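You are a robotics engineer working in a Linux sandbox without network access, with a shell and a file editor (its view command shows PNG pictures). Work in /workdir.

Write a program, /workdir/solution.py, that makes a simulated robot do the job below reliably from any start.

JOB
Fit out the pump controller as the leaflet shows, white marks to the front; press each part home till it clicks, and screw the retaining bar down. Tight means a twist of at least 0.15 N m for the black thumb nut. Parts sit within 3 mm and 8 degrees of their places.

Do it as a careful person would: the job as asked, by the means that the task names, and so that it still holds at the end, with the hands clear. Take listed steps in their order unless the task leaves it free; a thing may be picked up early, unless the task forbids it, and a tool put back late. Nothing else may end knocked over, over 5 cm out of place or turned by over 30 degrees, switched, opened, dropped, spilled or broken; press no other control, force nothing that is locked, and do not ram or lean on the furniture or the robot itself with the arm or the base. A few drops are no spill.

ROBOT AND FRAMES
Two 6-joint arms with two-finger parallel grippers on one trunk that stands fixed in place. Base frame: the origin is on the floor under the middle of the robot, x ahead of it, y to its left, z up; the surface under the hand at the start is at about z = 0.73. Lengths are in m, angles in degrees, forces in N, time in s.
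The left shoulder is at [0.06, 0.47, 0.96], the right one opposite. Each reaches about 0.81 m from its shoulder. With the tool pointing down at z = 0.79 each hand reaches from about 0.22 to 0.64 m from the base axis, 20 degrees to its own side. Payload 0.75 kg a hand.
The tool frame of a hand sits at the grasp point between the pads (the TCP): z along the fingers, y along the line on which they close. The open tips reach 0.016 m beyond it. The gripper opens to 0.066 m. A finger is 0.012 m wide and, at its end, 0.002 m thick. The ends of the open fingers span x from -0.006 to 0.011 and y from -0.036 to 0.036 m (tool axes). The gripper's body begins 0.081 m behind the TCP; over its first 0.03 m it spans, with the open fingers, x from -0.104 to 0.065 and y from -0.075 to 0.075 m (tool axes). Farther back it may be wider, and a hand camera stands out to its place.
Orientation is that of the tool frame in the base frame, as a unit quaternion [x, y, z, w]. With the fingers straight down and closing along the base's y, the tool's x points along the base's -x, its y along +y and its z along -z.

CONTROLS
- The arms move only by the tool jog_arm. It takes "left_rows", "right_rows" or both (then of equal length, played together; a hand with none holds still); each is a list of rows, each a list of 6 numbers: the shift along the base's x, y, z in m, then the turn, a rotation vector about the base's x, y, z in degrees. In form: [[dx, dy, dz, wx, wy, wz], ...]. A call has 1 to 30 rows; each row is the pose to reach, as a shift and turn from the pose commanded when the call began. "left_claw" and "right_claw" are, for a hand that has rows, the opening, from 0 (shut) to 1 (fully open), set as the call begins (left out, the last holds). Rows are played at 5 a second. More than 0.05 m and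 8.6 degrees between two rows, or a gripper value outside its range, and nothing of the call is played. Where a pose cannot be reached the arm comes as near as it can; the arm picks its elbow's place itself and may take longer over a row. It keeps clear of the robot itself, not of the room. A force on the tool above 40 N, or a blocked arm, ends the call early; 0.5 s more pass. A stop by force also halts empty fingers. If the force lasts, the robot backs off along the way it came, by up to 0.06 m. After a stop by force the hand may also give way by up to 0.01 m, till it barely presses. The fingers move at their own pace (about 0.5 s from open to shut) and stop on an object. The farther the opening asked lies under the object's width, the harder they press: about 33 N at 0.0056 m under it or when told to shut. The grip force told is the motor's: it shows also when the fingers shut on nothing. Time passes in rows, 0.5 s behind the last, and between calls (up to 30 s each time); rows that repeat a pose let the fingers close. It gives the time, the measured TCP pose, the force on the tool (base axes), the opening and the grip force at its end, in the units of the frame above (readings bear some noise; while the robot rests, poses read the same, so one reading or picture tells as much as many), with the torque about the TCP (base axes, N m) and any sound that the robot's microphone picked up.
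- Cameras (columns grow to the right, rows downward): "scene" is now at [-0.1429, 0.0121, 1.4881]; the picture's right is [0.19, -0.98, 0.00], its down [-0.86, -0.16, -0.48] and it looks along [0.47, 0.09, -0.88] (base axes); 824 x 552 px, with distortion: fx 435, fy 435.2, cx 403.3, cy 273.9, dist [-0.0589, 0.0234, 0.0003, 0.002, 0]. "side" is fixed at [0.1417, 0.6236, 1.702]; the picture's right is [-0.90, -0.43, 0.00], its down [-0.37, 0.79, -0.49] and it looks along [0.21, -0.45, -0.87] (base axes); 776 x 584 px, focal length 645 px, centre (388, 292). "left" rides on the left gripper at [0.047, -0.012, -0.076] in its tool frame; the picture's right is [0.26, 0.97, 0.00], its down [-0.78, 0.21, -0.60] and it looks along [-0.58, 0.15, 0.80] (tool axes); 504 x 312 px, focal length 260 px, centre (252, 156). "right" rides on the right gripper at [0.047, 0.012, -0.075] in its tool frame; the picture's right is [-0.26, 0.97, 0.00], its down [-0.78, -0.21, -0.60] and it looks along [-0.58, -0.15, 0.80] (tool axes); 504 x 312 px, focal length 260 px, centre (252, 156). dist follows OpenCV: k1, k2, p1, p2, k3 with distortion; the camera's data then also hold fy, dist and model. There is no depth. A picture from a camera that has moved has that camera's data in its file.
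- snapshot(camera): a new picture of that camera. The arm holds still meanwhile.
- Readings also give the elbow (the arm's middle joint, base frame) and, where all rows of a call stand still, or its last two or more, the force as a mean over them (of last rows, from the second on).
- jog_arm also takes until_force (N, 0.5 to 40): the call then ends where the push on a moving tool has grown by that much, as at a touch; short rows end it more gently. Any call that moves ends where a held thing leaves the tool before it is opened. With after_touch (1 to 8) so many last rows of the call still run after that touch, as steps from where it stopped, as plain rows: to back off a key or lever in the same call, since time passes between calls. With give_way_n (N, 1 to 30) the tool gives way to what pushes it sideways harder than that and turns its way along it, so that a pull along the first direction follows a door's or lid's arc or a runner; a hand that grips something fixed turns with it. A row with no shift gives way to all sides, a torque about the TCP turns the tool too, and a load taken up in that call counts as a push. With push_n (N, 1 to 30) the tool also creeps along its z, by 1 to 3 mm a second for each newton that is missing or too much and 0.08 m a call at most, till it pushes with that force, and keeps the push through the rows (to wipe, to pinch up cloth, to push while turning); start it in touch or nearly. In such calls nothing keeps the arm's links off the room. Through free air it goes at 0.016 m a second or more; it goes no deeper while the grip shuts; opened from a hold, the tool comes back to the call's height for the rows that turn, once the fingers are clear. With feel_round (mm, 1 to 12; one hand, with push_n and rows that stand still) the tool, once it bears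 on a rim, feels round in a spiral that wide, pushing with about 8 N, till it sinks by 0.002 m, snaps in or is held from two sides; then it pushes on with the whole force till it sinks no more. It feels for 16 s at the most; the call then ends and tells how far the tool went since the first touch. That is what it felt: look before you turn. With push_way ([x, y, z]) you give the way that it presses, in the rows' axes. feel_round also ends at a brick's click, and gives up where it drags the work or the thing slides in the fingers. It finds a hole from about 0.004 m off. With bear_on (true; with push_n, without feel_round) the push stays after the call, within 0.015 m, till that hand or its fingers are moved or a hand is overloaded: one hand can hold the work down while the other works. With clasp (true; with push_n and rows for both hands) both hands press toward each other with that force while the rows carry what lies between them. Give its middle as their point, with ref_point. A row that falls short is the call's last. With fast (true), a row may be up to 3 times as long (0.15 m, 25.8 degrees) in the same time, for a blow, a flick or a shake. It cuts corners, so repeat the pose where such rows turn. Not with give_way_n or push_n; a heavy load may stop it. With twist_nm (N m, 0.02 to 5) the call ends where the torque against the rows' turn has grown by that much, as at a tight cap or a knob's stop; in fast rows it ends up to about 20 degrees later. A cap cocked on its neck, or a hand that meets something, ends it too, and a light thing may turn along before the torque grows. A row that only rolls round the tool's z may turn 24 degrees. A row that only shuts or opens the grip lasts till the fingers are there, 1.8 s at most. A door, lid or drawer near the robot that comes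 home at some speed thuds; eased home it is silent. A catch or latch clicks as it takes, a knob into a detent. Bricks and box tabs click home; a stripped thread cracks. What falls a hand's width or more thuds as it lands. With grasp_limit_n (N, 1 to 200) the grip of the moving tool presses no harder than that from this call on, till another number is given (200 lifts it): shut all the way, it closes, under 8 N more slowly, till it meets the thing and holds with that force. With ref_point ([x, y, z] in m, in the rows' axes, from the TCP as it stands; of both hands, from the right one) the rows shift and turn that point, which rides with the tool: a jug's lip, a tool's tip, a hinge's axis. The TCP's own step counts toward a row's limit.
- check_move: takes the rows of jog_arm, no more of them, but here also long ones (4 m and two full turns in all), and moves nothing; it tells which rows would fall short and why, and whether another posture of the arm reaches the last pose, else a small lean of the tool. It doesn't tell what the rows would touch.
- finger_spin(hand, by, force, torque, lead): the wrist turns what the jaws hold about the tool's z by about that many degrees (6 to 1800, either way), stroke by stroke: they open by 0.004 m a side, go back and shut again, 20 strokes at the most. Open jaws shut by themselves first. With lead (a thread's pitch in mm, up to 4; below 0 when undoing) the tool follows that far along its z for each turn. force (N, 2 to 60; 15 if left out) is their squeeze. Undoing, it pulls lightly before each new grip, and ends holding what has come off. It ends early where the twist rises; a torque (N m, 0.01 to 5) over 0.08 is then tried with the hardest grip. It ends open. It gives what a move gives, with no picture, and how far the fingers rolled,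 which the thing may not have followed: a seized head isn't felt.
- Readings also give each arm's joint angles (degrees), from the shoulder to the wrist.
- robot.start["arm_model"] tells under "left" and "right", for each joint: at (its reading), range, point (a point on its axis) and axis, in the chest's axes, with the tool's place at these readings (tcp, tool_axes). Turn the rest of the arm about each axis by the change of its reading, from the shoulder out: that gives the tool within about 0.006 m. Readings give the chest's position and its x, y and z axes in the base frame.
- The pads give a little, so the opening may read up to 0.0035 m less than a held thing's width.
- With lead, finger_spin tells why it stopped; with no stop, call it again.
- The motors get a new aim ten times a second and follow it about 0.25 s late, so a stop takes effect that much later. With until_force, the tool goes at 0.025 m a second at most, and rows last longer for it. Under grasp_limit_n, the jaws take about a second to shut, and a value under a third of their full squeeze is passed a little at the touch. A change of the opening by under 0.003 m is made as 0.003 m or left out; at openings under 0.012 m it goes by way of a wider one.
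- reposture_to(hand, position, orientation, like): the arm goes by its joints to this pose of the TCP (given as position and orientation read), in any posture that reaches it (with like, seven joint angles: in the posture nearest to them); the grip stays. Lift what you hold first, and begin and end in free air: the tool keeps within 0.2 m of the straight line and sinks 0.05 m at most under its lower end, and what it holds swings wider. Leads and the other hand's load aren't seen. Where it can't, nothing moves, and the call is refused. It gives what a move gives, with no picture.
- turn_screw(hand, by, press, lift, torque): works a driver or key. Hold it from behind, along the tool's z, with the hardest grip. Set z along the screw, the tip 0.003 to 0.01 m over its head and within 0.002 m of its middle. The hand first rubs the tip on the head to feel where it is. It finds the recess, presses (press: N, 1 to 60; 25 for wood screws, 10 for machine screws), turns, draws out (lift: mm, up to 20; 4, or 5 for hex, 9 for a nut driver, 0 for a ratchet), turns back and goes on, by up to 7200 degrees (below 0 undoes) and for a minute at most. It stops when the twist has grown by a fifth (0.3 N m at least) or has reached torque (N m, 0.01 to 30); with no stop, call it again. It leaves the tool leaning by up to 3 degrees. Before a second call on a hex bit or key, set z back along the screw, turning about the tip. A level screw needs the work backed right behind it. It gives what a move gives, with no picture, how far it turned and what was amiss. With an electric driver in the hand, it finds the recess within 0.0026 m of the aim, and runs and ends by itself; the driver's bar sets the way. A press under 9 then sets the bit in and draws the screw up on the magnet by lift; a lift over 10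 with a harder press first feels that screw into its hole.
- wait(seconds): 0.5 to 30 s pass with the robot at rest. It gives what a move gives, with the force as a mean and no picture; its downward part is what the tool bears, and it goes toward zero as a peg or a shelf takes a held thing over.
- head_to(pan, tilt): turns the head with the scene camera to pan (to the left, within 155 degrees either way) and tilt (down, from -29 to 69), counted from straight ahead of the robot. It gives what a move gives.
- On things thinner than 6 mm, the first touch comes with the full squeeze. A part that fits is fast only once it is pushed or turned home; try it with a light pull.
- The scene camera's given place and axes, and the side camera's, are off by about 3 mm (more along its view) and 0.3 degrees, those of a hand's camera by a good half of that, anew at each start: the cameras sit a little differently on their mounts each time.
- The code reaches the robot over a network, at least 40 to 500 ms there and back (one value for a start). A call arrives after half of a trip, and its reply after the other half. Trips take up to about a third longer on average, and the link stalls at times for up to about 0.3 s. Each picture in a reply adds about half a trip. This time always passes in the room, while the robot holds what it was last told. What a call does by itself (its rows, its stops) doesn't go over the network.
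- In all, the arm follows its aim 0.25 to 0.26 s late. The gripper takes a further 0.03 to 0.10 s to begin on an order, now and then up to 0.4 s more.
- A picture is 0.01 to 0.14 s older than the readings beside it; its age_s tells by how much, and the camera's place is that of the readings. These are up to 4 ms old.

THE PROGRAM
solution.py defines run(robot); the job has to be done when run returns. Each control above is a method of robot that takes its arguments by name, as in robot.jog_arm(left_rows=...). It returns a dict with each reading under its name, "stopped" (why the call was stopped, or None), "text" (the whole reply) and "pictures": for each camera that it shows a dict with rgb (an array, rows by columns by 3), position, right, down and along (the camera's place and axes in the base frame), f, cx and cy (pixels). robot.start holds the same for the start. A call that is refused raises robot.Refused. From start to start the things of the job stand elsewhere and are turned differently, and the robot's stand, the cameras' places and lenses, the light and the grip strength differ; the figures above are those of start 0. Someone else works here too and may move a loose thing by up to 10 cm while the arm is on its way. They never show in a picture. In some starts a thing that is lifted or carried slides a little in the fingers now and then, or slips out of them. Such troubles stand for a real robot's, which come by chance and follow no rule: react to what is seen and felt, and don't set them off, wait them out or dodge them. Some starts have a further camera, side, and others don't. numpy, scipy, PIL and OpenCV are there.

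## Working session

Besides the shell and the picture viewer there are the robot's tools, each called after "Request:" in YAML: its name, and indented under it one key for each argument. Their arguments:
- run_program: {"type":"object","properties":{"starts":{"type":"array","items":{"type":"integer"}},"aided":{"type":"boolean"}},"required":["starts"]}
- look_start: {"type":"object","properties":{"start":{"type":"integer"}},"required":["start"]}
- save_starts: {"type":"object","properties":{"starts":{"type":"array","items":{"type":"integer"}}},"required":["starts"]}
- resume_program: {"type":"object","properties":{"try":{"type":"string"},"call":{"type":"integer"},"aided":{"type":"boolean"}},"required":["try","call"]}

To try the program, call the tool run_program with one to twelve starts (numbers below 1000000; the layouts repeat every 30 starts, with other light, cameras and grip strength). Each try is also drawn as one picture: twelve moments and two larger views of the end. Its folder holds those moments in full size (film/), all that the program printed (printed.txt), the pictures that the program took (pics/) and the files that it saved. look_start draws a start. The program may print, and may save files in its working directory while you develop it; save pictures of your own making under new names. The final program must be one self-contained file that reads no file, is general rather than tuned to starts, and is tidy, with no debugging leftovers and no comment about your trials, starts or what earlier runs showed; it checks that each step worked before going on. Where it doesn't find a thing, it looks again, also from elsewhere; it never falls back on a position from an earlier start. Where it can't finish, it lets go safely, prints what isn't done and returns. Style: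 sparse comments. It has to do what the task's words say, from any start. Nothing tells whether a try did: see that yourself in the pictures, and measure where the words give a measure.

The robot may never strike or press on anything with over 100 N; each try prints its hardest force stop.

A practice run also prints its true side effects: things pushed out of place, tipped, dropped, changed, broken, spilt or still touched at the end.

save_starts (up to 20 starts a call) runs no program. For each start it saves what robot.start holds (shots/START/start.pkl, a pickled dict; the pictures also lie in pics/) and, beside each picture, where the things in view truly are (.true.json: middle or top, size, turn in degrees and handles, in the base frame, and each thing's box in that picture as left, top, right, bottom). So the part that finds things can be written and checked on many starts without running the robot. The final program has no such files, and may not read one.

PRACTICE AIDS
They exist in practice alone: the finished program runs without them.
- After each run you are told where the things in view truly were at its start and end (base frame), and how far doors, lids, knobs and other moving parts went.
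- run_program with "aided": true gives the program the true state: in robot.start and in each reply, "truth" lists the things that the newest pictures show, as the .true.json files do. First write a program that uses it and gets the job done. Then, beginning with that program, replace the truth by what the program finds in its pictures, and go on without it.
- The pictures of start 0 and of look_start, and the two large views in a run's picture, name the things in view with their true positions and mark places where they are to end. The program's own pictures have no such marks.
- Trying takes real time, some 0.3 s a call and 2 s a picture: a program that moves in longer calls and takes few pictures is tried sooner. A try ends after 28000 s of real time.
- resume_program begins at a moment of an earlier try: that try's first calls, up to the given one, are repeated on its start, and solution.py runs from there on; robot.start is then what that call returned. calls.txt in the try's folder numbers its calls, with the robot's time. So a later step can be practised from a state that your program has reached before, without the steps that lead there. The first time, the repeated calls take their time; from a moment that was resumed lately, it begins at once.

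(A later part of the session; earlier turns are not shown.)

```bash
cd /workdir && cat src/place.py src/arm.py
```

```text
BLUE, GREEN, METAL, BLACK, WOOD, WHITE = (105, 145, 180), (60, 115, 70), (200, 205, 205), (45, 43, 45), (215, 170, 120), (235, 235, 235)
TABLE = (195, 200, 190)
CARDS = {'red': (190, 50, 55), 'yellow': (210, 190, 55), 'blue': (45, 78, 170), 'black': (55, 57, 61), 'orange': (210, 115, 50)}
PLUGS = {'green': (85, 185, 110), 'grey': (160, 160, 168)}
SLOT_Y = dict(zip(CARDS, (128, 96, 64, 32, 0)))
RACK_Y = (220, 265, 310, 355, 400)
POSTS = [(38, 156), (38, -28)]
PCB, RIM, POST_TOP, STUD_TOP = 24.2, 34, 114.4, 135


def keyed(x, y, half, front, back):
    return [(x - half, y - front), (x + half, y - back), (x + half, y + back), (x - half, y + front)]


def socket(x, y, half, front, back, colour):
    outer = oblong(x - half - 3.7, x + half + 3.7, y - back - 3.7, y + back + 3.7)
    return ring(outer, keyed(x, y, half, front, back), PCB, RIM, colour) + [prism(outer, PCB, PCB + 1.5, colour, weight=0)]


def fixed_solids():
    """The kit board and the frame, from the frame's middle on the board's top; x is away from the front."""
    S = [box(-195, 135, -440, 440, -2, 0, BLUE, weight=.5), box(-195, 135, -440, 440, -10, -2, (90, 80, 70), weight=0),
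         box(-230, 520, -640, 640, -40, -10, TABLE, weight=0),
         box(-79.8, 79.8, -169.6, 169.6, 6, 21.8, METAL), box(-74.8, 74.8, -164.6, 164.6, 21.8, PCB, GREEN)]
    for name, y in SLOT_Y.items():
        S += [box(-40.6, 24.7, y - 4.9, y + 4.9, PCB, RIM, BLACK), box(-36.5, 20.5, y - 1.9, y + 1.9, 33, 34.1, (220, 170, 70), weight=.5),
              box(-72.4, -59.7, y - 8.5, y + 8.5, 24, PCB + .15, CARDS[name])]
        for a, b in (1, 1), (1, -1), (-1, 1), (-1, -1):
            flare = [(x * a, y + v * b, z) for x in (45.5, 51.5) for v, z in ((1.2, 86), (6.1, 86), (4, 94.3), (6.1, 94.3))]
            S += [box(45.5 * a, 51 * a, y + 1.2 * b, y + 6.1 * b, 34, 86, (190, 190, 175), weight=.3), Solid(flare, (220, 220, 205), weight=.4)]
    S += [box(50.8 * a, 54.7 * a, -31.6, 159.9, PCB, 87.7, (120, 145, 140)) for a in (-1, 1)]
    for x, y in POSTS:
        S += [prism(disc(x, y, 5.75, 6), PCB, POST_TOP, (150, 120, 20)), prism(disc(x, y, 2.5, 6), POST_TOP, STUD_TOP, METAL, weight=.5)]
    S += socket(-55, -75, 4.35, 9.3, 12.4, PLUGS['green']) + socket(-55, -135, 4.35, 9.3, 12.4, PLUGS['grey'])
    S += socket(0, -142, 6.35, 7.3, 10.3, BLACK) + socket(52.2, -142, 6.35, 7.3, 10.3, BLACK) + socket(28.1, -80, 20.4, 9.3, 12.3, BLACK)
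    S += [box(-29.6, 80, y + 1.7 * b, y + 8.7 * b, 0, 19.9, BLACK) for y in RACK_Y for b in (-1, 1)]
    S += [box(-129.8, -80.2, y - 3.9, y + 3.9, 0, 11.8, WOOD) for y in (250, 370)]
    S += [box(-22.9, -7.1, y - 3.6, y + 3.6, 0, 8.6, WOOD) for y in (-218.8, -251.6, -289.3, -322)]
    S += [box(50.4, 70.2, y - 3.6, y + 3.6, 0, 8.6, WOOD) for y in (-220.8, -249.6)]
    S += [box(x - 3.6, x + 3.6, -315, -295.4, 0, 8.6, WOOD) for x in (46.1, 74.8)]
    S += [box(27, 74.4, y - 3.6, y + 3.6, 0, 8.6, WOOD) for y in (-369.6, -401.8)]
    return S


def finger_model(gap):
    blade = [(x, y, 15.15) for x in (-1.07, 8.74) for y in (-.19, 1.54)] + [(25, 4.1, -42), (20.7, 25, -42), (-25.9, 6.54, -55), (-25.9, 20, -55)]
    root = [(x, y, z) for x, z in disc(24.6, -46.8, 5, 8) for y in (6.1, 25.3)] + [(x, y, -78) for x in (17.5, -10) for y in (4.5, 22.5)]
    return Model([Solid([(x, side * (gap / MM / 2 + y), z) for x, y, z in corners], BLACK, weight)
                  for side in (-1, 1) for corners, weight in ((blade, 1), (root, 0))])


class FingerOutline(Outline):
    """The fingers are darker than whatever lies behind them."""

    def __init__(self, pic, things):
        super().__init__(pic, things)
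        self.step[:] = np.where(np.isfinite(trace(things, pic.rays(self.px + self.across))[0]), -80, 80)[:, None]
        self.weights = self.weights * ~self.crease


OPEN = .066
FINGER = Model(finger_model(0).solids[2:]).skin(7)
FINGER = np.vstack([FINGER[FINGER[:, 2] < .008], np.c_[tuple(grid([-2, 2, 6, 10], [0, 2.5], [9, 13, 16]))] * MM])
PALM_BOXES = [box(-22, 22, -75, 75, -105, -81, BLACK), box(-104, -22, -23, 23, -132, -94, BLACK), box(22, 65, -22, 22, -100, -72, BLACK)]
PALM = Model(PALM_BOXES).skin(16)
EDGES = [np.vstack([model.corners, model.points]) for model in (Model(finger_model(0).solids[2:3], 9), Model(PALM_BOXES, 30))]


def hand_points(gap, finger=FINGER, palm=PALM):
    finger = finger + Y * gap / 2
    return np.vstack([finger, finger * [1, -1, 1], palm])


class Room:
    """Things to keep clear of, as (model, pose) pairs."""

    def __init__(self, things):
        self.things = things

    def clearance(self, points, within=.02):
        """The least distance of each set of points from the things."""
        least = np.full(points.shape[:-2], within)
        low, high = points.reshape(-1, 3).min(0) - within, points.reshape(-1, 3).max(0) + within
        for model, T in self.things:
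            corners = apply(T, model.corners)
            if np.all(corners.min(0) < high) and np.all(corners.max(0) > low):
                least = np.minimum(least, model.distance(apply(inv(T), points), within).min(-1))
        return least

    def reliefs(self):
        """Heights in cells of 1 mm, with every thing widened by 1, 5 and 40 mm."""
        top = np.full((1200, 1600), -.01, 'f4')
        for c in sorted((apply(T, s.corners * MM) for model, T in self.things for s in model.solids), key=lambda c: c[:, 2].max()):
            cv2.fillConvexPoly(top, cv2.convexHull(np.rint(c[:, 1::-1] / MM + [800, 600]).astype('i4')), float(c[:, 2].max()))
        return [cv2.dilate(top, np.ones((2 * k + 1,) * 2)) for k in (1, 4, 40)]

    def headroom(self, points, *reliefs):
        """How far each set of points stays above some of the reliefs."""
        i, j = (np.clip(points[..., k] * 1000 + (middle + .5), 0, 2 * middle - 1).astype('i4') for k, middle in enumerate((600, 800)))
        return [(points[..., 2] - self.reliefs[k].take(i * 1600 + j)).min(-1) for k in reliefs]


class Sense:
    """Learns where an arm truly is, on the board, from pictures taken with its camera."""
    OFFSET = (np.array([2, 2, 2, 3.5, 3, 3.5]) * DEG) ** 2
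    LOCAL = (np.array([.1, .15, .15, .25, .25, .25]) * DEG) ** 2
    PLAY = (np.array([.03, .04, .04, .08, .08, .08]) * DEG) ** 2
    STAND, MOUNT = doubt(4, [.1, .1, .3]), doubt(.4, .2)

    def __init__(self, hand, base, mount):
        self.hand, self.told_base, self.told_mount = hand, base, mount
        self.base, self.mount = base, mount
        self.seen, self.pulls, self.stand_error, self.mount_error = [], np.zeros((0, 6)), np.zeros(6), np.zeros(6)

    def likeness(self, q):
        """The covariance of each joint's error at q with that at the postures seen."""
        known = np.reshape([s[0] for s in self.seen], (-1, 6))
        apart = norm((q[..., None, :] - known) / (np.array([25, 20, 25, 40, 30, 70]) * DEG))[..., None]
        return self.OFFSET + self.LOCAL * (1 + 1.7 * apart) * np.exp(-1.7 * apart)

    def error(self, q):
        return (self.likeness(q) * self.pulls).sum(-2) if len(self.pulls) else np.zeros(q.shape)

    def tool(self, q):
        return self.base @ chain(self.hand, q + self.error(q))[2]

    def joints(self, T):
        true = solve(self.hand, inv(self.base) @ T)
        return true - self.error(true - self.pulls.sum(0) * self.OFFSET)

    def rates(self, q):
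        points, axes, T = chain(self.hand, q + self.error(q))
        return adjoint(self.base) @ np.vstack([np.cross(points, axes).T, axes.T]), adjoint(self.base @ T @ self.mount)

    def kinship(self, S, A, likeness):
        return (np.einsum('aj,nj,nbj->anb', S, likeness, self.S) + np.einsum('aj,nbj->anb', A @ self.MOUNT, self.A) + self.STAND[:, None]).reshape(6, -1)

    def spread(self, q):
        """The covariance of the camera's pose, as a twist in the board's axes."""
        S, A = self.rates(q)
        spread = S * (self.OFFSET + self.LOCAL + self.PLAY) @ S.T + A @ self.MOUNT @ A.T + self.STAND
        if self.seen:
            k = self.kinship(S, A, self.likeness(q))
            spread = spread - k @ np.linalg.solve(self.gram, k.T)
        return (spread + spread.T) / 2

    def learn(self, q, camera, noise):
        self.pulls = np.vstack([self.pulls, np.zeros(6)])
        self.seen.append((q, camera, noise))
        if len(self.seen) > 70:
            oldest = int(np.argmin([min(norm(a[0] - b[0]) for b in self.seen[i + 1:]) for i, a in enumerate(self.seen[:-1])]))
            self.pulls[-1] = self.pulls[oldest]
            self.pulls = np.delete(self.pulls, oldest, 0)
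            del self.seen[oldest]
        for _ in range(3 if len(self.seen) < 5 else 1):
            self.S, self.A = map(np.array, zip(*(self.rates(s[0]) for s in self.seen)))
            self.gram, misses = np.vstack([self.kinship(S, A, self.likeness(s[0])) for S, A, s in zip(self.S, self.A, self.seen)]), []
            for i, ((at, place, noise), S, A) in enumerate(zip(self.seen, self.S, self.A)):
                self.gram[6 * i:6 * i + 6, 6 * i:6 * i + 6] += noise + S * self.PLAY @ S.T
                misses.append(unscrew(place @ inv(self.tool(at) @ self.mount)) + S @ self.error(at) + A @ self.mount_error + self.stand_error)
            pulls = np.linalg.solve(self.gram, np.ravel(misses)).reshape(-1, 6)
            self.pulls = np.einsum('naj,na->nj', self.S, pulls)
            self.stand_error, self.mount_error = self.STAND @ pulls.sum(0), self.MOUNT @ np.einsum('naj,na->j', self.A, pulls)
            self.base, self.mount = screw(self.stand_error) @ self.told_base, self.told_mount @ screw(self.mount_error)


class Arm:
    """Moves one arm to true poses on the board, making up for the sag and the friction of its joints."""
    SAG, FRICTION, DRAG = np.array([[0, 2.29, 1.73, 7.9, 4.8, 0], [.07, .04, .39, .1, .15, .13], [0, 1.55, 0, 2.8, 0, 0]]) * DEG
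    STIFFNESS = np.array([1.8, 4.8, 5, .7, 2, .15]) / DEG
    LAG_DOUBT = np.array([[.03, .12, .15, .08, .1, .05], [.04, .12, .1, .05, .06, .05]]).T[..., None] ** 2 * np.eye(2)

    def __init__(self, robot, hand):
        self.robot, self.hand = robot, hand
        self.clicks = 0
        self.read(robot.start)
        self.lag, self.lag_spread = np.zeros((6, 2)), self.LAG_DOUBT.copy()
        self.aim = self.aim_for(self.q, 0)
        self.thing, self.grasp, self.width = None, None, 0
        pic = Picture(robot.start['pictures'][hand])
        self.told_mount = inv(chain(hand, self.q)[2]) @ pic.told
        fit = Fit(pic, [(finger_model(self.gap), inv(self.told_mount))], doubt(1.5, .1), spans=(12, 8, 5, 3, 2), edges_of=FingerOutline)
        self.sense = Sense(hand, pose(), inv(fit.pose))

    def read(self, reply):
        self.reply, told = reply, {key[len(self.hand) + 1:]: value for key, value in reply.items() if key.startswith(self.hand)}
        self.gap, self.grip, self.force, self.torque = told['finger_gap'], told['grip_force'], np.array(told['force']), np.array(told['ft_torque'])
        self.clicks += any(line.startswith('heard') and ('snap' in line or 'click' in line) for line in reply.get('text', '').splitlines())
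        q = np.delete(told['joint angles'], 2) * DEG * SIGN[self.hand]
        T, read = chain(self.hand, q)[2], pose(told['position'], Rotation.from_quat(told['orientation']).as_matrix())
        weights = 1 / np.r_[[.1 * MM] * 3, [.07 * DEG] * 3, [.04 * DEG] * 6]
        miss = np.r_[(read - T)[:3, 3], turn_between(T, read), np.zeros(6)]
        self.q = q + np.linalg.lstsq(np.vstack([jacobian(self.hand, q), np.eye(6)]) * weights[:, None], miss * weights, rcond=None)[0]

    @property
    def tool(self):
        return self.sense.tool(self.q)

    @property
    def load(self):
        return apply(self.grasp, self.thing.kind.skin) if self.thing else ()

    def slack(self, T):
        """How far (degrees) the joints stay inside their ranges at these poses."""
        true = solve(self.hand, inv(self.sense.base) @ T)
        q = true - self.sense.pulls.sum(0) * self.sense.OFFSET
        return np.minimum(np.minimum(q - LOWEST, HIGHEST - q).min(-1), true[..., 2] - LOWEST[2]) / DEG

    def clearance(self, T, room, gap=None, load=(), within=.02):
        """The least distance of hand, forearm and load from the room at these tool poses."""
        points = np.vstack([hand_points(self.gap if gap is None else gap), np.reshape(load, (-1, 3))])
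        joints = apply(self.sense.base, chain(self.hand, solve(self.hand, inv(self.sense.base) @ T))[0])
        forearm = joints[..., 3:4, :] + np.linspace(0, 1, 7)[:, None] * (joints[..., 2:3, :] - joints[..., 3:4, :])
        links = np.concatenate([apply(T, np.outer([-.13, -.165], Z)), forearm], -2)
        return np.minimum(room.clearance(apply(T, points), within), room.clearance(links, within + .042) - .042)

    def play(self, aims, claw=None, **options):
        """Sends joint aims as rows; tells why the arm stopped, if it did."""
        if claw is not None:
            options[self.hand + '_claw'] = float(np.clip(claw / OPEN, 0, 1))
        way = np.array([self.aim] + list(aims))
        shift, angle = gap_between(chain(self.hand, way[:-1])[2], chain(self.hand, way[1:])[2])
        aims = np.vstack([np.linspace(a, b, int(parts) + 2)[1:] for a, b, parts in zip(way, way[1:], np.maximum(shift / 46, angle / 8.1))])
        for first in range(0, len(aims), 30):
            some = aims[first:first + 30]
            A, T = chain(self.hand, self.aim)[2], chain(self.hand, some)[2]
            rows = np.c_[(T - A)[:, :3, 3], turn_between(A, T) / DEG].round(6).tolist()
            self.read(self.robot.jog_arm(**{self.hand + '_rows': rows}, **options))
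            self.aim = some[-1]
            if self.reply['stopped']:
                self.aim = self.q.copy()
                return self.reply['stopped']
            if 'out of reach' in self.reply['text']:
                return 'out of reach'

    def spaced(self, way, step, turn):
        """Postures along a way of postures, no farther apart than step (mm) and turn (degrees)."""
        share = np.linspace(0, len(way) - 1, 30 * len(way))
        fine = np.stack([np.interp(share, np.arange(len(way)), joint) for joint in np.transpose(way)], -1)
        T = chain(self.hand, fine)[2]
        shift, angle = gap_between(T[:-1], T[1:])
        length = np.r_[0, np.cumsum(np.maximum(np.maximum(shift / step, angle / turn), np.abs(np.diff(fine, axis=0)).max(1) / DEG / turn / 1.3))]
        return np.stack([np.interp(np.linspace(0, length[-1], int(length[-1]) + 2), length, joint) for joint in fine.T], -1)

    def aim_for(self, q, sides):
        """The aim that brings each joint to q when it comes there upward (1) or downward (-1)."""
        points, axes, T = chain(self.hand, q)
        lever = np.cross(axes, .3 * T[:3, 3] + .7 * points[3] - points)[:, 2]
        return q + self.SAG * lever + self.lag[:, 0] + sides * (self.FRICTION + self.DRAG * np.abs(lever) + self.lag[:, 1])

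    def learn_lag(self, sides, gone, noise):
        self.lag_spread += (self.LAG_DOUBT - self.lag_spread) * min(.03 + gone, .6)
        miss = self.aim - self.aim_for(self.q, sides)
        if np.abs(miss).max() < .8 * DEG:
            h = np.c_[np.ones(6), sides] * np.abs(sides)[:, None]
            gain = np.einsum('jab,jb->ja', self.lag_spread, h)
            gain /= (gain * h).sum(1, keepdims=True) + noise ** 2
            limit = 3 * DEG * np.sqrt(self.LAG_DOUBT.sum(-1))
            self.lag = np.clip(self.lag + gain * miss[:, None], -limit, limit)
            self.lag_spread -= np.einsum('ja,jb,jbc->jac', gain, h, self.lag_spread)

    def follow(self, way, step=35, turn=7, rest=1, **options):
        """Goes along a way of postures."""
        way = self.spaced([self.q] + list(way), step, turn)
        aims, gone = [], np.zeros(6)
        for change, q in zip(np.diff(way, axis=0), way[1:]):
            gone = np.where(change * gone > 0, gone, 0) + change
            aims.append(self.aim_for(q, np.sign(gone) * (np.abs(gone) > .04 * DEG)))
        stopped = self.play(aims + aims[-1:] * rest, **options)
        if not stopped:
            self.learn_lag(np.sign(gone) * (np.abs(gone) > .3 * DEG), norm(way[-1] - way[0]), .2)
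        return stopped

    def reposture(self, aim):
        """Goes to a joint aim in free air, more exactly than by rows."""
        T = chain(self.hand, aim)[2]
        self.read(self.robot.reposture_to(hand=self.hand, position=T[:3, 3].tolist(), orientation=Rotation.from_matrix(T[:3, :3]).as_quat().tolist(),
                                          like=np.insert(aim * SIGN[self.hand] / DEG, 2, 0).tolist()))
        self.aim = aim

    def settle(self, T, within=1., tries=4, points=np.zeros((1, 3))):
        """Corrects the pose in free air until some points of the tool are off by less than `within` mm; height counts less."""
        for left in range(tries, -1, -1):
            off = norm((apply(self.tool, points) - apply(T, points)) * [1, 1, .4]).max() / MM
            if not left or (off < within and gap_between(self.tool, T)[1] < .25 + .3 * within):
                return off
            goal = self.sense.joints(T)
            sides = np.sign(goal - self.q) * (np.abs(goal - self.q) > .025 * DEG)
            try:
                self.reposture(self.aim_for(goal, sides))
                self.learn_lag(sides, 0, .06)
            except self.robot.Refused:
                self.follow([goal], step=8, turn=3)

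    def glide(self, T, step=8, turn=4, **options):
        """Moves the tool in a straight line."""
        shift, angle = gap_between(self.tool, T)
        return self.follow(self.sense.joints(between(self.tool, T, np.linspace(0, 1, int(shift / 10 + angle / 5) + 2)[1:])), step, turn, **options)

    def bear(self, T, force, point):
        """Makes for a pose and presses straight down there with a point of the tool."""
        wanted = np.r_[Z, np.cross(self.tool[:3, :3] @ point, Z)] * force
        strain = jacobian(self.hand, self.q).T @ (np.r_[self.force, self.torque] - wanted) / self.STIFFNESS
        aim = self.aim + self.sense.joints(T) - self.q + strain
        return self.play(list(self.spaced([self.aim, aim], 5, 2)[1:]) + [aim] * 2)

    def feel(self, reach, force):
        """Feels round for an opening under the held thing."""
        self.play([self.aim] * 3, push_n=force, push_way=[0, 0, -1], feel_round=reach)
        self.take_aim()

    def take_aim(self):
        """Reckons the aim from the strain on the joints, after the robot has moved it by itself."""
        self.aim = self.aim_for(self.q, 0) - jacobian(self.hand, self.q).T @ np.r_[self.force, self.torque] / self.STIFFNESS

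    def route(self, T, room):
        """A way of postures to T that keeps clear of the room."""
        ends = np.array([self.q, self.sense.joints(T)])
        poses = self.sense.tool(ends)
        room_at_ends = self.clearance(poses, room, load=self.load)

        def passable(way, margin):
            at = self.sense.tool(self.spaced(way, 12, 4))
            gone = np.array([gap_between(at, end)[0] for end in poses]) * MM
            needed = np.minimum((room_at_ends[:, None] - 1.5 * MM + 10 * margin * gone).min(0), margin)
            return np.all(self.clearance(at, room, load=self.load) >= needed) and self.slack(at).min() > min(self.slack(poses).min(), 0) - 3

        def raised(q, height):
            T = shifted(self.sense.tool(q), Z * height)
            return self.sense.joints(T) if self.slack(T) > 0 else q - np.array([0, 2.5, -1, 0, 1.5, 0]) * height

        ways = [[ends[0], raised(ends[0], a), raised(ends[1], b), ends[1]] for a, b in sorted(zip(*grid(*[[0, .03, .07, .12, .18]] * 2)), key=sum)]
        for _ in range(100):
            lifted = [self.sense.joints(shifted(T, rng.uniform(0, .1) * Z - rng.uniform(0, .05) * T[:3, 2])) for T in poses]
            via = np.clip(raised(ends.mean(0), .1) + rng.normal(size=6) * np.array([15, 15, 15, 20, 20, 30]) * DEG, LOWEST, HIGHEST)
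            ways.append([ends[0], lifted[0], via, lifted[1], ends[1]])
        for margin, way in itertools.product((.015, .006), ways):
            if passable(way, margin):
                return way[1:]
        raise Trouble('no free way for the %s arm' % self.hand)

    def travel(self, T, room, **options):
        if self.follow(self.route(T, room), **options):
            raise Trouble('the %s arm was stopped on its way' % self.hand)

    def claw(self, gap, **options):
        self.play([self.aim], claw=gap, **options)

    def snap(self):
        """A picture with the camera's pose on the board, as far as it is known; the fingers are masked."""
        pic = Picture(self.robot.snapshot(camera=self.hand)['pictures'][self.hand])
        self.q = solve(self.hand, pic.told @ inv(self.told_mount))
        pic.hidden = pic.cover(finger_model(self.gap), inv(self.sense.mount), 4)
        pic.place, pic.spread = self.tool @ self.sense.mount, self.sense.spread(self.q)
        return pic
```

```bash
cd /workdir && cat src/parts.py src/find.py
```

```text
PAD_X, TIP = 3.8 * MM, 15.15 * MM
UPRIGHT, ON_FRONT, ON_BACK, ON_LEFT, ON_RIGHT, ON_TOP = np.eye(3), rot(Y, -90), rot(Y, 90), rot(X, -90), rot(X, 90), rot(X, 180)


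class Kind:
    """A part's shape in its seated axes, the faces it may rest on with their oddness, and the ways to grip it."""

    def __init__(self, solids, centre, faces, grips, depths, yaws=np.arange(0, 360, 15), lift=.03, spare=.011, seat_tilt=22, likenesses=(0,),
                 entry=.0083, funnel=0, tips=((0, 0, -8.3),)):
        self.model, self.centre, self.faces, self.yaws = Model(solids), np.array(centre) * MM, faces, yaws
        self.lift, self.spare, self.seat_tilt, self.likenesses = lift, spare, seat_tilt, pose(R=rot(Z, likenesses))
        liking = np.array([3 if R is UPRIGHT else odd == 0 for R, odd in faces])
        self.liking = liking / liking.sum()
        self.skin = self.model.skin(6)
        self.top = Z * self.model.high[:, 2].max()
        self.radius = norm(self.skin - self.centre).max()
        self.grips, self.depths, self.entry, self.funnel, self.tips = grips, depths, entry, funnel, np.array(tips) * MM

    def holds(self):
        """Tool poses in the part's axes, with the width gripped and a cost for each."""
        poses, widths, costs = [], [], []
        for axis, point, width, cost in self.grips:
            side, angle, depth = grid([-1, 1], np.arange(0, 360, 5), np.arange(len(self.depths)))
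            y, z = np.outer(side, axis), rot(axis, angle) @ (X if axis is Z else -Z)
            T = pose(np.array(point) * MM, np.stack([np.cross(y, z), y, z], -1))
            T = T @ pose(np.outer(np.array(self.depths)[depth] * MM - TIP, Z) - PAD_X * X)
            free = self.model.distance(apply(T, hand_points((width + 4) * MM)), MM).min(-1) > 0
            poses += [T[free]]
            widths += [width * MM] * free.sum()
            costs += [cost + (depth[free] / (len(self.depths) - 1)) ** 2 * 2.5]
        return np.concatenate(poses), np.array(widths), np.concatenate(costs)

    def resting(self, R, place):
        """Poses turned by R with the centre over a place and the lowest point at its height."""
        corners = (self.model.corners - self.centre) @ np.swapaxes(R, -1, -2)
        return pose(place - R @ self.centre - corners[..., 2:].min(-2) * Z, R)


def plug_kind(colour):
    solids = [box(-7.7, 7.7, -15.35, 15.35, 0, 17.6, colour), prism(keyed(0, 0, 4, 9, 12.05), -8.3, 0, colour),
              box(-8.2, -4.4, -14.7, 14.7, 11.4, 17.95, (215, 215, 215))]
    solids += [prism(disc(2.1, y, 2.5, 6), 16.6, 18, (200, 200, 200)) for y in (-11.45, -3.8, 3.8, 11.45)]
    faces = [(ON_FRONT, 0), (UPRIGHT, .02), (ON_BACK, .04), (ON_TOP, .05), (ON_LEFT, .05), (ON_RIGHT, .05)]
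    return Kind(solids, (0, 0, 7.5), faces, [(Y, (0, 0, 9.5), 31, 0), (X, (0, 0, 9.5), 16, .5), (Z, (0, 0, 4.8), 26, 6)], (7, 5, 3))


def card_kind(colour):
    solids = [box(-49.9, 49.9, -1, 1, 0, 88.1, (27, 60, 42)), box(-30, 21.6, -6.8, 6.8, 85, 105.8, colour),
              box(-30.4, -20.8, -7.4, 7.4, 92.2, 106.8, WHITE)]
    grips = [(Y, (x, 0, 96), 14, cost) for x, cost in ((-4, 0), (-13, .5), (9, .5))] + [(X, (-4.4, 0, 99), 52, 6)]
    return Kind(solids, (-1, 0, 58), [(rot(X, 86.2), 0), (rot(X, -86.2), 0)], grips, (9, 6), lift=.075, entry=.062, funnel=.006, tips=[(0, 0, 0)])


AMBER, STEEL = (185, 135, 60), (185, 185, 190)
RELAY = Kind([box(-10.2, 10.2, -13.75, 13.75, 5.1, 34.6, AMBER), box(-10.35, 10.35, -13.9, 13.9, 0, 5.1, BLACK),
              prism(keyed(0, 0, 6.1, 7, 10.1), -8.2, 0, METAL), box(-10.6, -5, -8, 8, 29, 35.2, WHITE, weight=.5)], (0, 0, 15),
             [(ON_FRONT, 0), (UPRIGHT, .02), (ON_BACK, .04), (ON_TOP, .05), (ON_LEFT, .05), (ON_RIGHT, .05)],
             [(Y, (0, 0, 18), 28, 0), (X, (0, 0, 18), 21, .5), (Z, (0, 0, 13.2), 43, 6)], (8, 5.5, 3))
SUPPLY = Kind([box(-28.85, 28.85, -19.75, 19.75, 0, 44.6, STEEL), box(-18.8, 28, -19.4, 19.4, 44.6, 54.9, STEEL),
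               prism(keyed(0, 0, 20, 9, 12), -8.2, 0, BLACK), box(-29.2, -21, -12, 12, 29.9, 45.4, WHITE, weight=.5)], (0, 0, 24),
              [(ON_LEFT, 0), (UPRIGHT, .02), (ON_RIGHT, .02), (ON_FRONT, .05), (ON_BACK, .05), (ON_TOP, .05)],
              [(Y, (0, 0, 25), 40, 0), (X, (0, 0, 25), 58, 1)], (10, 6, 3))
BAR = Kind([box(-9, 9, -102, 102, 0, 8, (215, 215, 220))] + [prism(disc(0, y, 3.2, 8), -.05, 8.05, BLACK) for y in (-92, 92)], (0, 0, 4),
           [(UPRIGHT, 0), (ON_FRONT, .05)], [(X, (0, y, 4), 18, (y / 25) ** 2) for y in range(-64, 65, 16)], (4.5, 3), np.arange(0, 180, 5),
           spare=.005, seat_tilt=40, likenesses=(0, 180), entry=.0126, tips=[(0, -92, 0), (0, 92, 0)])
NUT = Kind([prism(disc(0, 0, 11.5, 20), 0, 13, (55, 55, 58)), prism(disc(0, 0, 2.7, 8), -.05, 13.05, (10, 10, 10))], (0, 0, 6.5),
           [(UPRIGHT, 0)], [(rot(Z, a) @ Y, (0, 0, 7.5), 23, 0) for a in range(0, 180, 15)], (5, 3), np.zeros(1), seat_tilt=6,
           entry=.0126, tips=[(0, 0, 0)])


class Thing:
    """A part, where it belongs and what is known of where it is."""

    def __init__(self, name, kind, look, seat, stands=()):
        self.name, self.kind, self.look, self.seat, self.stands = name, kind, look, pose(np.array(seat) * MM), stands
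        self.pose, self.rough, self.merit, self.done = None, True, 0, False
        self.last_seen, self.ruled_out, self.stops = None, [], []

    def lose(self):
        self.pose, self.last_seen = None, self.centre * [1, 1, 0]

    @property
    def centre(self):
        return apply(self.pose, self.kind.centre)


def kit():
    """The parts in the order of the leaflet."""
    rack = [pose(np.array([25, y, 0]) * MM, rot(Z, yaw)) for y in RACK_Y for yaw in (0, 180)]
    return ([Thing(name + ' plug', plug_kind(colour), name, (-55, y, RIM)) for (name, colour), y in zip(PLUGS.items(), (-75, -135))]
            + [Thing(name + ' relay', RELAY, 'amber', (x, -142, RIM)) for name, x in (('rear', 52.2), ('front', 0))]
            + [Thing('supply module', SUPPLY, 'steel', (28.1, -80, RIM))]
            + [Thing(name + ' card', card_kind(colour), 'card', (0, SLOT_Y[name], 26), rack) for name, colour in CARDS.items()]
            + [Thing('retaining bar', BAR, 'bar', (38, 64, POST_TOP + 8), [pose([-.105, .31, .0118])])]
            + [Thing(name + ' thumb nut', NUT, 'black', (x, y, POST_TOP + 8)) for name, (x, y) in zip(('left', 'right'), POSTS)])


FIXED = Model(fixed_solids())
TABLE_Z = .73


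def find_frame(pic):
    """The frame's pose in the base frame and how well it fits, from a picture of the scene camera."""
    x, y = np.meshgrid(np.arange(.1, .9, .004), np.arange(-.7, .7, .004), indexing='ij')
    px = pic.pixels(apply(inv(pic.told), np.stack([x, y, x * 0 + TABLE_Z + .034], -1)))
    r, g, b = np.moveaxis(pic.sample(px, pic.rgb).astype('f4'), -1, 0)
    green = ((g > 1.25 * r + 4) & (g > 1.12 * b + 4) & pic.shows(px)).astype('f4')
    u, v = np.meshgrid(*[np.arange(-.2, .201, .004)] * 2, indexing='ij')
    guesses = []
    for yaw in range(-45, 46, 5):
        out = (np.abs(np.stack([u, v], -1) @ rot(Z, yaw)[:2, :2]) - [.075, .165]).max(-1)
        match = cv2.filter2D(green, -1, (1. * (out < .02) - 2 * (out < .02) * (out > 0)).astype('f4'), borderType=cv2.BORDER_CONSTANT)
        guesses.append((match.max(), yaw, x.flat[match.argmax()], y.flat[match.argmax()]))
    fits = [best_fit(pic, [(FIXED, inv(pic.told) @ pose([x, y, TABLE_Z + .01], rot(Z, yaw)))], doubt([15, 15, 5], [.3, .3, 3]))
            for _, yaw, x, y in sorted(guesses)[-2:]]
    fit = max(fits, key=lambda f: f.score)
    T = pic.told @ fit.pose
    return pose(T[:3, 3], rot(Z, np.arctan2(T[1, 0], T[0, 0]) / DEG)), fit.score


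def seen_from(camera, things):
    return [(model, inv(camera) @ T) for model, T in things]


class Map:
    """A placed picture seen from above, to find where it shows more than the known things."""
    CELL = 2 * MM

    def __init__(self, pic):
        x, y = np.meshgrid(np.arange(-.24, .21, self.CELL), np.arange(-.56, .56, self.CELL), indexing='ij')
        self.pic, self.points = pic, np.stack([x, y, x * 0 + .012], -1)
        q = apply(inv(pic.place), self.points)
        self.px = pic.pixels(q)
        shown = pic.shows(self.px) & (q[..., 2] > .02)
        due = np.zeros(q.shape, 'f4')
        due[shown] = np.nan_to_num(np.vstack([trace([(FIXED, inv(pic.place))], rays)[1] for rays in np.array_split(unit(q[shown]), 8)]))
        tone = np.log(pic.sample(self.px, cv2.GaussianBlur(pic.rgb.astype('f4'), (0, 0), .7)) + 20) - pic.cast
        self.strange = shown * np.clip(norm(tone - np.log(due + 20)) / .5 - 1, 0, .3)
        for colour in BLUE, TABLE, GREEN:
            ground = cv2.erode(np.all(due == colour, -1).astype('u1'), np.ones((3, 3))) > 0
            if ground.any():
                off = tone - np.median(tone[ground], 0)
                around = np.where(ground[..., None], off, rng.normal(size=tone.shape) * .3)
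                off -= (cv2.medianBlur(np.clip(around * 128 + 128, 0, 255).astype('u1'), 61) - 128.) / 128
                light = off.mean(-1)
                self.strange[ground] = np.clip(np.hypot(norm(off - light[..., None]) / .11, light / .28) - .6, 0, 1)[ground]
        self.strange[(np.abs(y - .064) < .11) & (np.abs(x - .03) < .11)] *= .3
        r, g, b = np.moveaxis(tone, -1, 0)
        green, amber, dark, pale = (np.clip(value + .5, 0, 1) for value in (
            (g - np.maximum(r, b) - .18) / .15, (r - b - .6) / .25, (4.7 - tone.max(-1)) / .2, (.27 - np.abs(r - b - .03)) / .15))
        plain = pale * (1 - green)
        self.looks = {'green': (green, 9, .5), 'amber': (amber, 11, .3), 'grey': (plain * (1 - dark), 9, 1.2),
                      'steel': ((1 - green) * (1 - amber) * (1 - .3 * dark), 26, .2), 'black': (dark * plain, 8, 1.2),
                      'card': (1 - plain * (1 - dark), 38, .3), 'bar': (plain * (1 - dark), 60, 0)}

    def blobs(self, look, known, last_seen):
        """The likeliest places of a part with this look."""
        share, radius, apart = self.looks[look]
        share = share * self.strange
        for model, T in known:
            share = share * (self.pic.sample(self.px, self.pic.cover(model, inv(self.pic.place) @ T, 2).astype('u1')) == 0)
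        inner, outer = (cv2.GaussianBlur(share.astype('f4'), (0, 0), k * radius * MM / self.CELL) for k in (.55, 1.4))
        match = (inner - apart * outer) * np.clip(1.2 - (np.abs(self.points[..., :2] - [-.03, 0]) - [.165, .44]).max(-1) / .1, .3, 1)
        tops = np.flatnonzero((match > .06) & (match == cv2.dilate(match, np.ones((radius + 1,) * 2))))
        if last_seen is not None:
            match *= 1 + (norm(self.points - last_seen) < .12)
        return self.points.reshape(-1, 3)[tops[np.argsort(-match.flat[tops])]]


GROUND = Model(fixed_solids()[:5])


def colour_cast(pic, things):
    """How much brighter each colour of the picture is than that of the model, as a logarithm."""
    px = np.c_[tuple(grid(*[np.linspace(4, n - 5, 40) for n in pic.size]))]
    px = px[pic.shows(px)]
    due = trace(seen_from(pic.place, things), pic.rays(px))[1]
    ground = np.all(due == BLUE, 1) | np.all(due == GREEN, 1)
    return np.median(np.log((pic.sample(px, pic.rgb)[ground] + 20.) / (due[ground] + 20)), 0) if ground.sum() > 25 else np.zeros(3)


def at_centre(kind, T, shift, turn):
    """A covariance in a part's own axes from deviations along and about the board's axes at its centre."""
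    return carried(inv(T) @ pose(apply(T, kind.centre)), doubt(shift, turn))


def grounded(kind, T, eye):
    """The pose moved along the line of sight until the part touches the fixed things."""
    poses = shifted(T, np.outer(np.arange(-15, 15, .25) * MM, unit(apply(T, kind.centre) - eye)))
    touching = FIXED.distance(apply(poses, kind.skin), MM).min(1) < -.1 * MM
    return poses[touching.argmax() if touching.any() else -1]


def colour_match(pic, things):
    """How far the visible surfaces of the first thing have their colours, whatever the shading."""
    model, T = things[0]
    px = np.argwhere(pic.cover(model, T, 0) & ~pic.hidden)[:, ::-1]
    px = px[::len(px) // 900 + 1]
    _, due, _, thing = trace(things, pic.rays(px))
    px, due = px[thing == 0], due[thing == 0]
    if len(px) < 20:
        return 0
    off = np.log(pic.sample(px, pic.rgb) + 20.) - pic.cast - np.log(due + 20)
    light = off.mean(1)
    _, which, counts = np.unique(due, axis=0, return_inverse=True, return_counts=True)
    return np.average(np.exp(-.5 * (norm(off - light[:, None]) / .25) ** 2 - .5 * ((light + .15) / .5) ** 4), weights=counts[which.ravel()] ** -.6)


def rest_fit(pic, kind, T, others):
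    """The fit of a part near a pose, lying as flat as that or leaning on something."""
    def fit_near(T, shift, turn, spans, odd):
        things = seen_from(pic.place, [(kind.model, T)] + others)
        fit = Fit(pic, things, at_centre(kind, T, shift, turn) + carried(inv(T), pic.spread), spans=spans)
        fit.on_board, fit.colour = pic.place @ fit.pose, colour_match(pic, [(kind.model, fit.pose)] + things[1:])
        sunk = -FIXED.distance(apply(fit.on_board, kind.skin), MM).min() / MM
        fit.merit = fit.score + .5 * fit.colour - .003 * fit.surprise - odd - .04 * np.clip(sunk - 1, 0, 5)
        return fit

    flat, free = fit_near(T, [3, 3, .3], [.5, .5, 10], (7, 4, 2.5, 2), 0), fit_near(T, 3, [7, 7, 10], (7, 4, 2.5), 0)
    leaning = fit_near(grounded(kind, free.on_board, pic.place[:3, 3]), [2, 2, .3], 4, (3, 2), .04)
    return max(flat, leaning, key=lambda f: f.merit)


def locate(pic, kind, point, others):
    """The best fit of a part that is seen about at a point, in any of its resting poses."""
    camera = inv(pic.place)
    place = np.r_[point[:2], max(.5 - GROUND.cast(np.r_[point[:2], .5], -Z[None])[0][0], -.01)]
    blur = float(np.clip(np.round(.0018 * pic.f[0] / norm(apply(camera, place))), 2, 4))
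    shifts = np.c_[tuple(grid(*[np.arange(-7, 8) * np.clip(kind.radius / 15, .002, .004)] * 2, [0]))]
    guesses = []
    for R, odd in kind.faces:
        poses = kind.resting(rot(Z, kind.yaws) @ R, place)
        sight = pic.place[:3, 3] - place
        for T in shifted(poses, sight * [1, 1, 0] * (apply(poses[0], kind.centre)[2] - point[2]) / sight[2]):
            edges = Outline(pic, seen_from(pic.place, [(kind.model, T), (GROUND, pose())]), most=60)
            if len(edges.px) > 20:
                px = pic.pixels(apply(camera @ T, edges.points)[:, None] + shifts @ camera[:3, :3].T)
                step = edges.across[:, None] * blur
                r = edges.response(pic.sample(px + step, pic.blurred(blur)) - pic.sample(px - step, pic.blurred(blur)))
                score = edges.weights @ np.where(pic.shows(px), r / (r + 25), .15) / edges.weights.sum()
                guesses.append((score.max() - odd / 2, odd, shifted(T, shifts[score.argmax()])))
    fits = [(rest_fit(pic, kind, T, others), odd) for _, odd, T in sorted(guesses, key=lambda g: -g[0])[:10]]
    return max(fits, key=lambda f: f[0].merit - f[1], default=[None])[0]


def read_rack(pic, cards):
    """Gives each card the place in the rack, and the way round, whose colours suit it best."""
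    stands = cards[0].stands
    suits = np.array([[max(colour_match(pic, seen_from(pic.place, [(card.kind.model, T @ pose(R=rot(X, lean))), (FIXED, pose())]
                                                       + [(card.kind.model, S) for S in stands[::2] if gap_between(S, T)[0] > 1]))
                           for lean in (-1.5, 1.5)) for T in stands] for card in cards]).reshape(len(cards), -1, 2)
    for card, slot in zip(*linear_sum_assignment(-suits.max(2))):
        cards[card].pose = stands[2 * slot + suits[card, slot].argmax()]
```

```bash
cd /workdir && cat src/base.py src/plan.py
```

```text
PARK = {'left': pose([.27, .44, 1.08], DOWN), 'right': pose([.25, -.56, 1.08], DOWN)}
BODY = Model([box(-300, 193, -700, 700, 600, 848, BLACK)] + [prism(disc(60, y, 128, 8), 848, 995, BLACK) for y in (-470, 470)], 500)
AROUND = Model([box(210, 450, 0, 460, -10, 260, WHITE), box(205, 450, -310, 0, -10, 125, WHITE, 0),
                box(215, 450, -700, -310, -10, 50, WHITE, 0), box(-600, 600, 600, 700, -10, 900, WHITE, 0)])
LEANS = np.unique((lambda az, lean, roll: rot(Z, az) @ rot(Y, lean) @ rot(Z, roll - az) @ DOWN)(
    *grid(np.arange(0, 360, 30), [0, 15, 30, 45], np.arange(0, 360, 22.5))).round(9), axis=0)


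def steep(T):
    """Low where the hand's camera looks straight down."""
    return 100 * (T[:, :3, :3] @ unit([-.3, 0, 1]))[:, 2]


class Bench:
    """The two arms and what is known of the things on the board."""

    def __init__(self, robot):
        self.robot, self.base, self.things = robot, pose(), kit()
        self.arms = {hand: Arm(robot, hand) for hand in HANDS}
        self.busy = None

    def known(self, but=None):
        return [(t.kind.model, t.pose) for t in self.things if t.pose is not None and t is not but]

    def scenery(self, but=None):
        held = [(arm.thing.kind.model, arm.tool @ arm.grasp) for arm in self.arms.values() if arm.thing not in (None, but)]
        return [(FIXED, pose())] + self.known(but) + held

    def room(self, but=None):
        return Room([(FIXED, pose()), (AROUND, pose()), (BODY, self.base)] + self.known(but))

    def set_up(self):
        for hand, arm in self.arms.items():
            arm.reposture(solve(hand, PARK[hand]))
        for pan, tilt in (self.robot.start['head pan, tilt'], (0, 52), (25, 55), (-25, 55)):
            self.robot.head_to(pan=pan, tilt=tilt)
            frame, score = find_frame(Picture(self.robot.snapshot(camera='scene')['pictures']['scene']))
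            if score > .4:
                break
        else:
            raise Trouble('the controller frame was not found')
        self.base = inv(frame)
        for hand, arm in self.arms.items():
            arm.sense = Sense(hand, self.base, arm.sense.mount)
        pic = self.overview()
        read_rack(pic, [t for t in self.things if t.look == 'card'])
        self.seek(pic, self.things)

    def overview(self):
        """A picture from the head, with both arms out of the way."""
        self.use(None)
        pic = Picture(self.robot.snapshot(camera='scene')['pictures']['scene'])
        fit = best_fit(pic, [(FIXED, inv(self.base @ pic.told))], carried(self.base @ pic.told, doubt(4, .4)))
        pic.place, pic.spread = inv(fit.pose), doubt(.5, .1)
        pic.hidden = pic.cover(BODY, inv(pic.place) @ shifted(self.base, [-.013, 0, -.013]), 0)
        pic.cast = colour_cast(pic, self.scenery())
        return pic

    def use(self, arm):
        """Parks the other arm; at its first use an arm takes its bearings from the frame."""
        if self.busy not in (None, arm):
            self.busy.travel(self.base @ PARK[self.busy.hand], self.room())
        self.busy = arm
        if arm and len(arm.sense.seen) < 2:
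            side = 1 if arm.hand == 'left' else -1
            for point, distance in ((-.04, .14 * side, .05), .15), ((-.06, .17 * side, .03), .11):
                self.view(arm, np.array(point), distance, margin=.025)
                self.look(arm)

    def look(self, arm):
        """A picture from the hand, placed on the board by the fixed things that it shows."""
        pic = arm.snap()
        fit = best_fit(pic, seen_from(pic.place, self.scenery()), pic.spread)
        pic.placed = fit.score > .42 and fit.length > 250 and fit.surprise < 25
        if pic.placed:
            arm.sense.learn(arm.q, inv(fit.measured), fit.noise)
            pic.place, pic.spread = arm.tool @ arm.sense.mount, inv(inv(pic.spread) + fit.knowledge)
        pic.fit, pic.cast = fit, colour_cast(pic, self.scenery())
        return pic

    def view(self, arm, point, distance, wish=steep, margin=.012):
        """Goes to where the hand's camera sees a point between the finger tips."""
        T = pose(point - distance * (LEANS @ [-.15, 0, 1]), LEANS)
        T = T[arm.slack(T) > 3]
        cost = np.abs(arm.sense.joints(T) - arm.q).max(1) / DEG * .3 + wish(T)
        self.go_to_any(arm, T[np.argsort(cost)], self.room(), margin)

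    def go_to_any(self, arm, goals, room, margin):
        """Goes to the first of some poses that is free and has a free way to it."""
        free = (goal for some in np.array_split(goals, len(goals) // 20 + 1) if len(some)
                for goal in some[arm.clearance(some, room, load=arm.load, within=margin + MM) > margin])
        for goal in itertools.islice(free, 4):
            with contextlib.suppress(Trouble):
                arm.travel(goal, room)
                return goal
        raise Trouble('the %s hand cannot get there' % arm.hand)

    def nearest_arm(self, point):
        """The arm in use, unless the other is much nearer."""
        return min(self.arms.values(), key=lambda arm: max(norm(apply(self.base, SHOULDER[arm.hand]) - point), .62) - .02 * (arm is self.busy))

    def seek(self, pic, things):
        """Gives the missing ones of these things a rough pose if the picture shows them."""
        plan = Map(pic)
        for thing in sorted((t for t in things if t.pose is None), key=lambda t: (t.look == 'grey', -t.kind.radius)):
            fits = (rest_fit(pic, thing.kind, T, self.scenery()) for T in thing.stands[:1] if thing.look == 'bar')
            places = [p for p in plan.blobs(thing.look, self.known(), thing.last_seen) if all(norm(p - q) > .015 for q in thing.ruled_out)][:4]
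            for fit in itertools.chain(fits, (locate(pic, thing.kind, p, self.scenery()) for p in places)):
                if fit and fit.merit > .72:
                    thing.pose, thing.rough = fit.on_board, True
                    break

    def confirm(self, pic, thing):
        """Fits a thing anew in a near picture; tells whether it is there."""
        others = self.scenery(thing)
        fit = rest_fit(pic, thing.kind, thing.pose, others)
        if not thing.stands and (thing.rough or fit.merit < thing.merit - .15):
            fit = max(fit, locate(pic, thing.kind, thing.centre, others) or fit, key=lambda f: f.merit)
        self.last_fit = fit
        if fit.merit > .62:
            thing.pose, thing.rough, thing.merit = fit.on_board, False, fit.merit
        return fit.merit > .62

    def inspect(self, thing):
        """Looks at a roughly known thing from near by, and at others in the same picture."""
        arm = self.nearest_arm(thing.centre)
        self.use(arm)
        self.view(arm, thing.centre, .06 + 1.1 * thing.kind.radius)
        pic = self.look(arm)
        for other in self.things:
            if other is not thing and other.pose is not None and other.rough and not other.stands:
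                q = apply(inv(pic.place) @ other.pose, other.kind.skin)
                if norm(q).max() < .2 and pic.shows(pic.pixels(q)).all():
                    self.confirm(pic, other)
        self.check(pic, thing)

    def check(self, pic, thing):
        """Tells whether a thing is still about where it was; if not, seeks it in the rest of the picture."""
        if self.confirm(pic, thing):
            return True
        self.rule_out(thing)
        self.seek(pic, [thing])
        return False

    def rule_out(self, thing):
        if thing.rough:
            thing.ruled_out.append(thing.centre * [1, 1, 0] + Z * .012)
            thing.pose = None
        else:
            thing.lose()

    def find(self, thing):
        """Makes sure where a thing is, looking from the head and from the hands as needed."""
        lookouts = [np.array([x, y, 0]) for y in np.arange(-.42, .43, .12) for x in (-.15, -.04, .08)]
        if thing.last_seen is not None:
            lookouts.sort(key=lambda point: norm(point - thing.last_seen))
        lookouts = [None] + lookouts[:6] + [None] + lookouts[6:]
        for _ in range(60):
            if thing.pose is not None and not thing.rough:
                thing.ruled_out = []
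                return
            try:
                if thing.pose is not None:
                    self.inspect(thing)
                elif lookouts and lookouts[0] is None:
                    lookouts.pop(0)
                    self.seek(self.overview(), self.things)
                elif lookouts:
                    point = lookouts.pop(0)
                    arm = self.nearest_arm(point)
                    self.use(arm)
                    self.view(arm, point, .18)
                    arm.claw(OPEN)
                    self.seek(self.look(arm), [thing])
            except Trouble:
                if thing.pose is not None:
                    self.rule_out(thing)
        raise Trouble('it was not found')


BACK_OFF, REGRASP = .045, 5


class Planner:
    """Chooses holds and places to set a thing down, so that it gets from where it is to its seat."""

    def __init__(self, bench, thing):
        self.thing, self.kind, self.room, self.arms = thing, thing.kind, bench.room(thing), list(bench.arms.values())
        self.holds, self.widths, self.costs = self.kind.holds
        self.holder = next((arm for arm in self.arms if arm.thing is thing), None)
        if self.holder:
            self.holds = np.concatenate([self.holds, [inv(self.holder.grasp)]])
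            self.widths, self.costs = np.r_[self.widths, self.holder.width], np.r_[self.costs, 0]

    def places(self, count):
        """Free poses in which the thing can rest."""
        stands = np.reshape([T for T in self.thing.stands if self.room.clearance(apply(T, self.kind.centre)[None]) > .003], (-1, 4, 4))
        if self.thing.look == 'card':
            return stands
        R = np.array([R for R, _ in self.kind.faces])[rng.choice(len(self.kind.faces), 8 * count, p=self.kind.liking)]
        T = self.kind.resting(rot(Z, rng.uniform(0, 360, len(R))) @ R, rng.uniform([-.165, -.41, 0], [.11, .41, 0], (len(R), 3)))
        T = np.concatenate([np.reshape(self.thing.stops, (-1, 4, 4)), T])
        T = T[np.all(np.abs(apply(T, self.kind.model.corners)[..., :2] - [-.03, 0]) < [.16, .435], (1, 2))]
        shadow = apply(T, self.kind.skin[::3]) * [1.15, 1.15, 0] - apply(T, self.kind.centre[None]) * [.15, .15, 0]
        return np.concatenate([stands, T[self.room.headroom(shadow, 1)[0] > -MM][:count]])

    def rate(self, P, useful, usual_tilt):
        """What each hold of each arm costs at some poses of the thing."""
        costs = np.full((len(P), 2, len(self.holds)), np.inf, 'f4')
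        tilt = np.arccos(np.clip(-P[:, 2, :3] @ self.holds[:, :3, 2].T, -1, 1)) / DEG
        for width in np.unique(self.widths):
            pairs = np.argwhere((tilt < 62) & (self.widths == width) & useful)
            points = hand_points(min(width + self.kind.spare, OPEN), *EDGES).astype('f4')
            for some in np.array_split(pairs, len(pairs) // 3000 + 1):
                T = P[some[:, 0]] @ self.holds[some[:, 1]]
                near, wide = self.room.headroom(apply(T.astype('f4'), points), 0, 1)
                free = (near > 1.2 * MM) & (self.room.headroom(apply(T, np.outer([-.14, -.2], Z)), 2)[0] > .035)
                (i, j), T = some[free].T, T[free]
                cost = 3 * MM / near[free] + 1.5 * (wide[free] < MM) + self.costs[j] / 2 + (tilt[i, j] / usual_tilt) ** 2
                for k, arm in enumerate(self.arms):
                    slack = arm.slack(np.stack([T, shifted(T, -BACK_OFF * T[:, :3, 2]), shifted(T, self.kind.lift * Z)])).min(0)
                    costs[i, k, j] = np.where(slack > 1, cost + 8 / (np.abs(slack) + 1), np.inf)
        return costs

    def next_step(self):
        """The arm, its hold and its width, the pose to bring the thing to, and whether that is the seat."""
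        goals = self.thing.seat @ self.kind.likenesses
        first, last = self.rate((pose() if self.holder else self.thing.pose)[None], True, 50), self.rate(goals, True, self.kind.seat_tilt)
        if self.holder:
            first[:] = np.inf
            first[0, self.arms.index(self.holder), -1] = 0
        useful = np.isfinite(np.concatenate([first, last])).any((0, 1))
        for count, holds, enough in (0, useful, 7), (1200, useful, 17), (1500, True, np.inf):
            P = np.concatenate([[pose()], goals, self.places(count)])
            costs = np.concatenate([first, last, self.rate(P[1 + len(goals):], holds, 50)])
            if self.holder:
                costs[:, 1 - self.arms.index(self.holder), -1] = np.inf
            total, rows, columns = cheapest(costs.reshape(len(P), -1), 1 + len(goals))
            self.report = count, total, [(p <= len(goals), P[p]) for p in rows], columns, 0
            if total < enough:
                self.thing.stops = P[rows[:-1]]
                arm, hold = divmod(columns[0], len(self.holds))
                return self.arms[arm], self.holds[hold], self.widths[hold], P[rows[0]], rows[0] <= len(goals)
        raise Trouble('no way to bring it to its place was found')


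def cheapest(costs, spots):
    """The cheapest way from row 0 to one of the rows before `spots`, setting down three times at most: cost, rows, columns."""
    best, holding, stages = (np.inf, [], []), costs[0], []
    for regrasps in range(4 if len(costs) > spots else 1):
        stages.append((holding, (holding + costs).min(1)))
        p = 1 + stages[-1][1][1:spots].argmin()
        if stages[-1][1][p] < best[0]:
            rows, columns = [p], []
            for k in range(regrasps, -1, -1):
                columns.insert(0, (stages[k][0] + costs[rows[0]]).argmin())
                if k:
                    rows.insert(0, spots + (stages[k - 1][1][spots:] + costs[spots:, columns[0]]).argmin())
            best = stages[-1][1][p], rows, columns
        holding = (stages[-1][1][spots:, None] + costs[spots:]).min(0, initial=np.inf) + REGRASP
    return best
```

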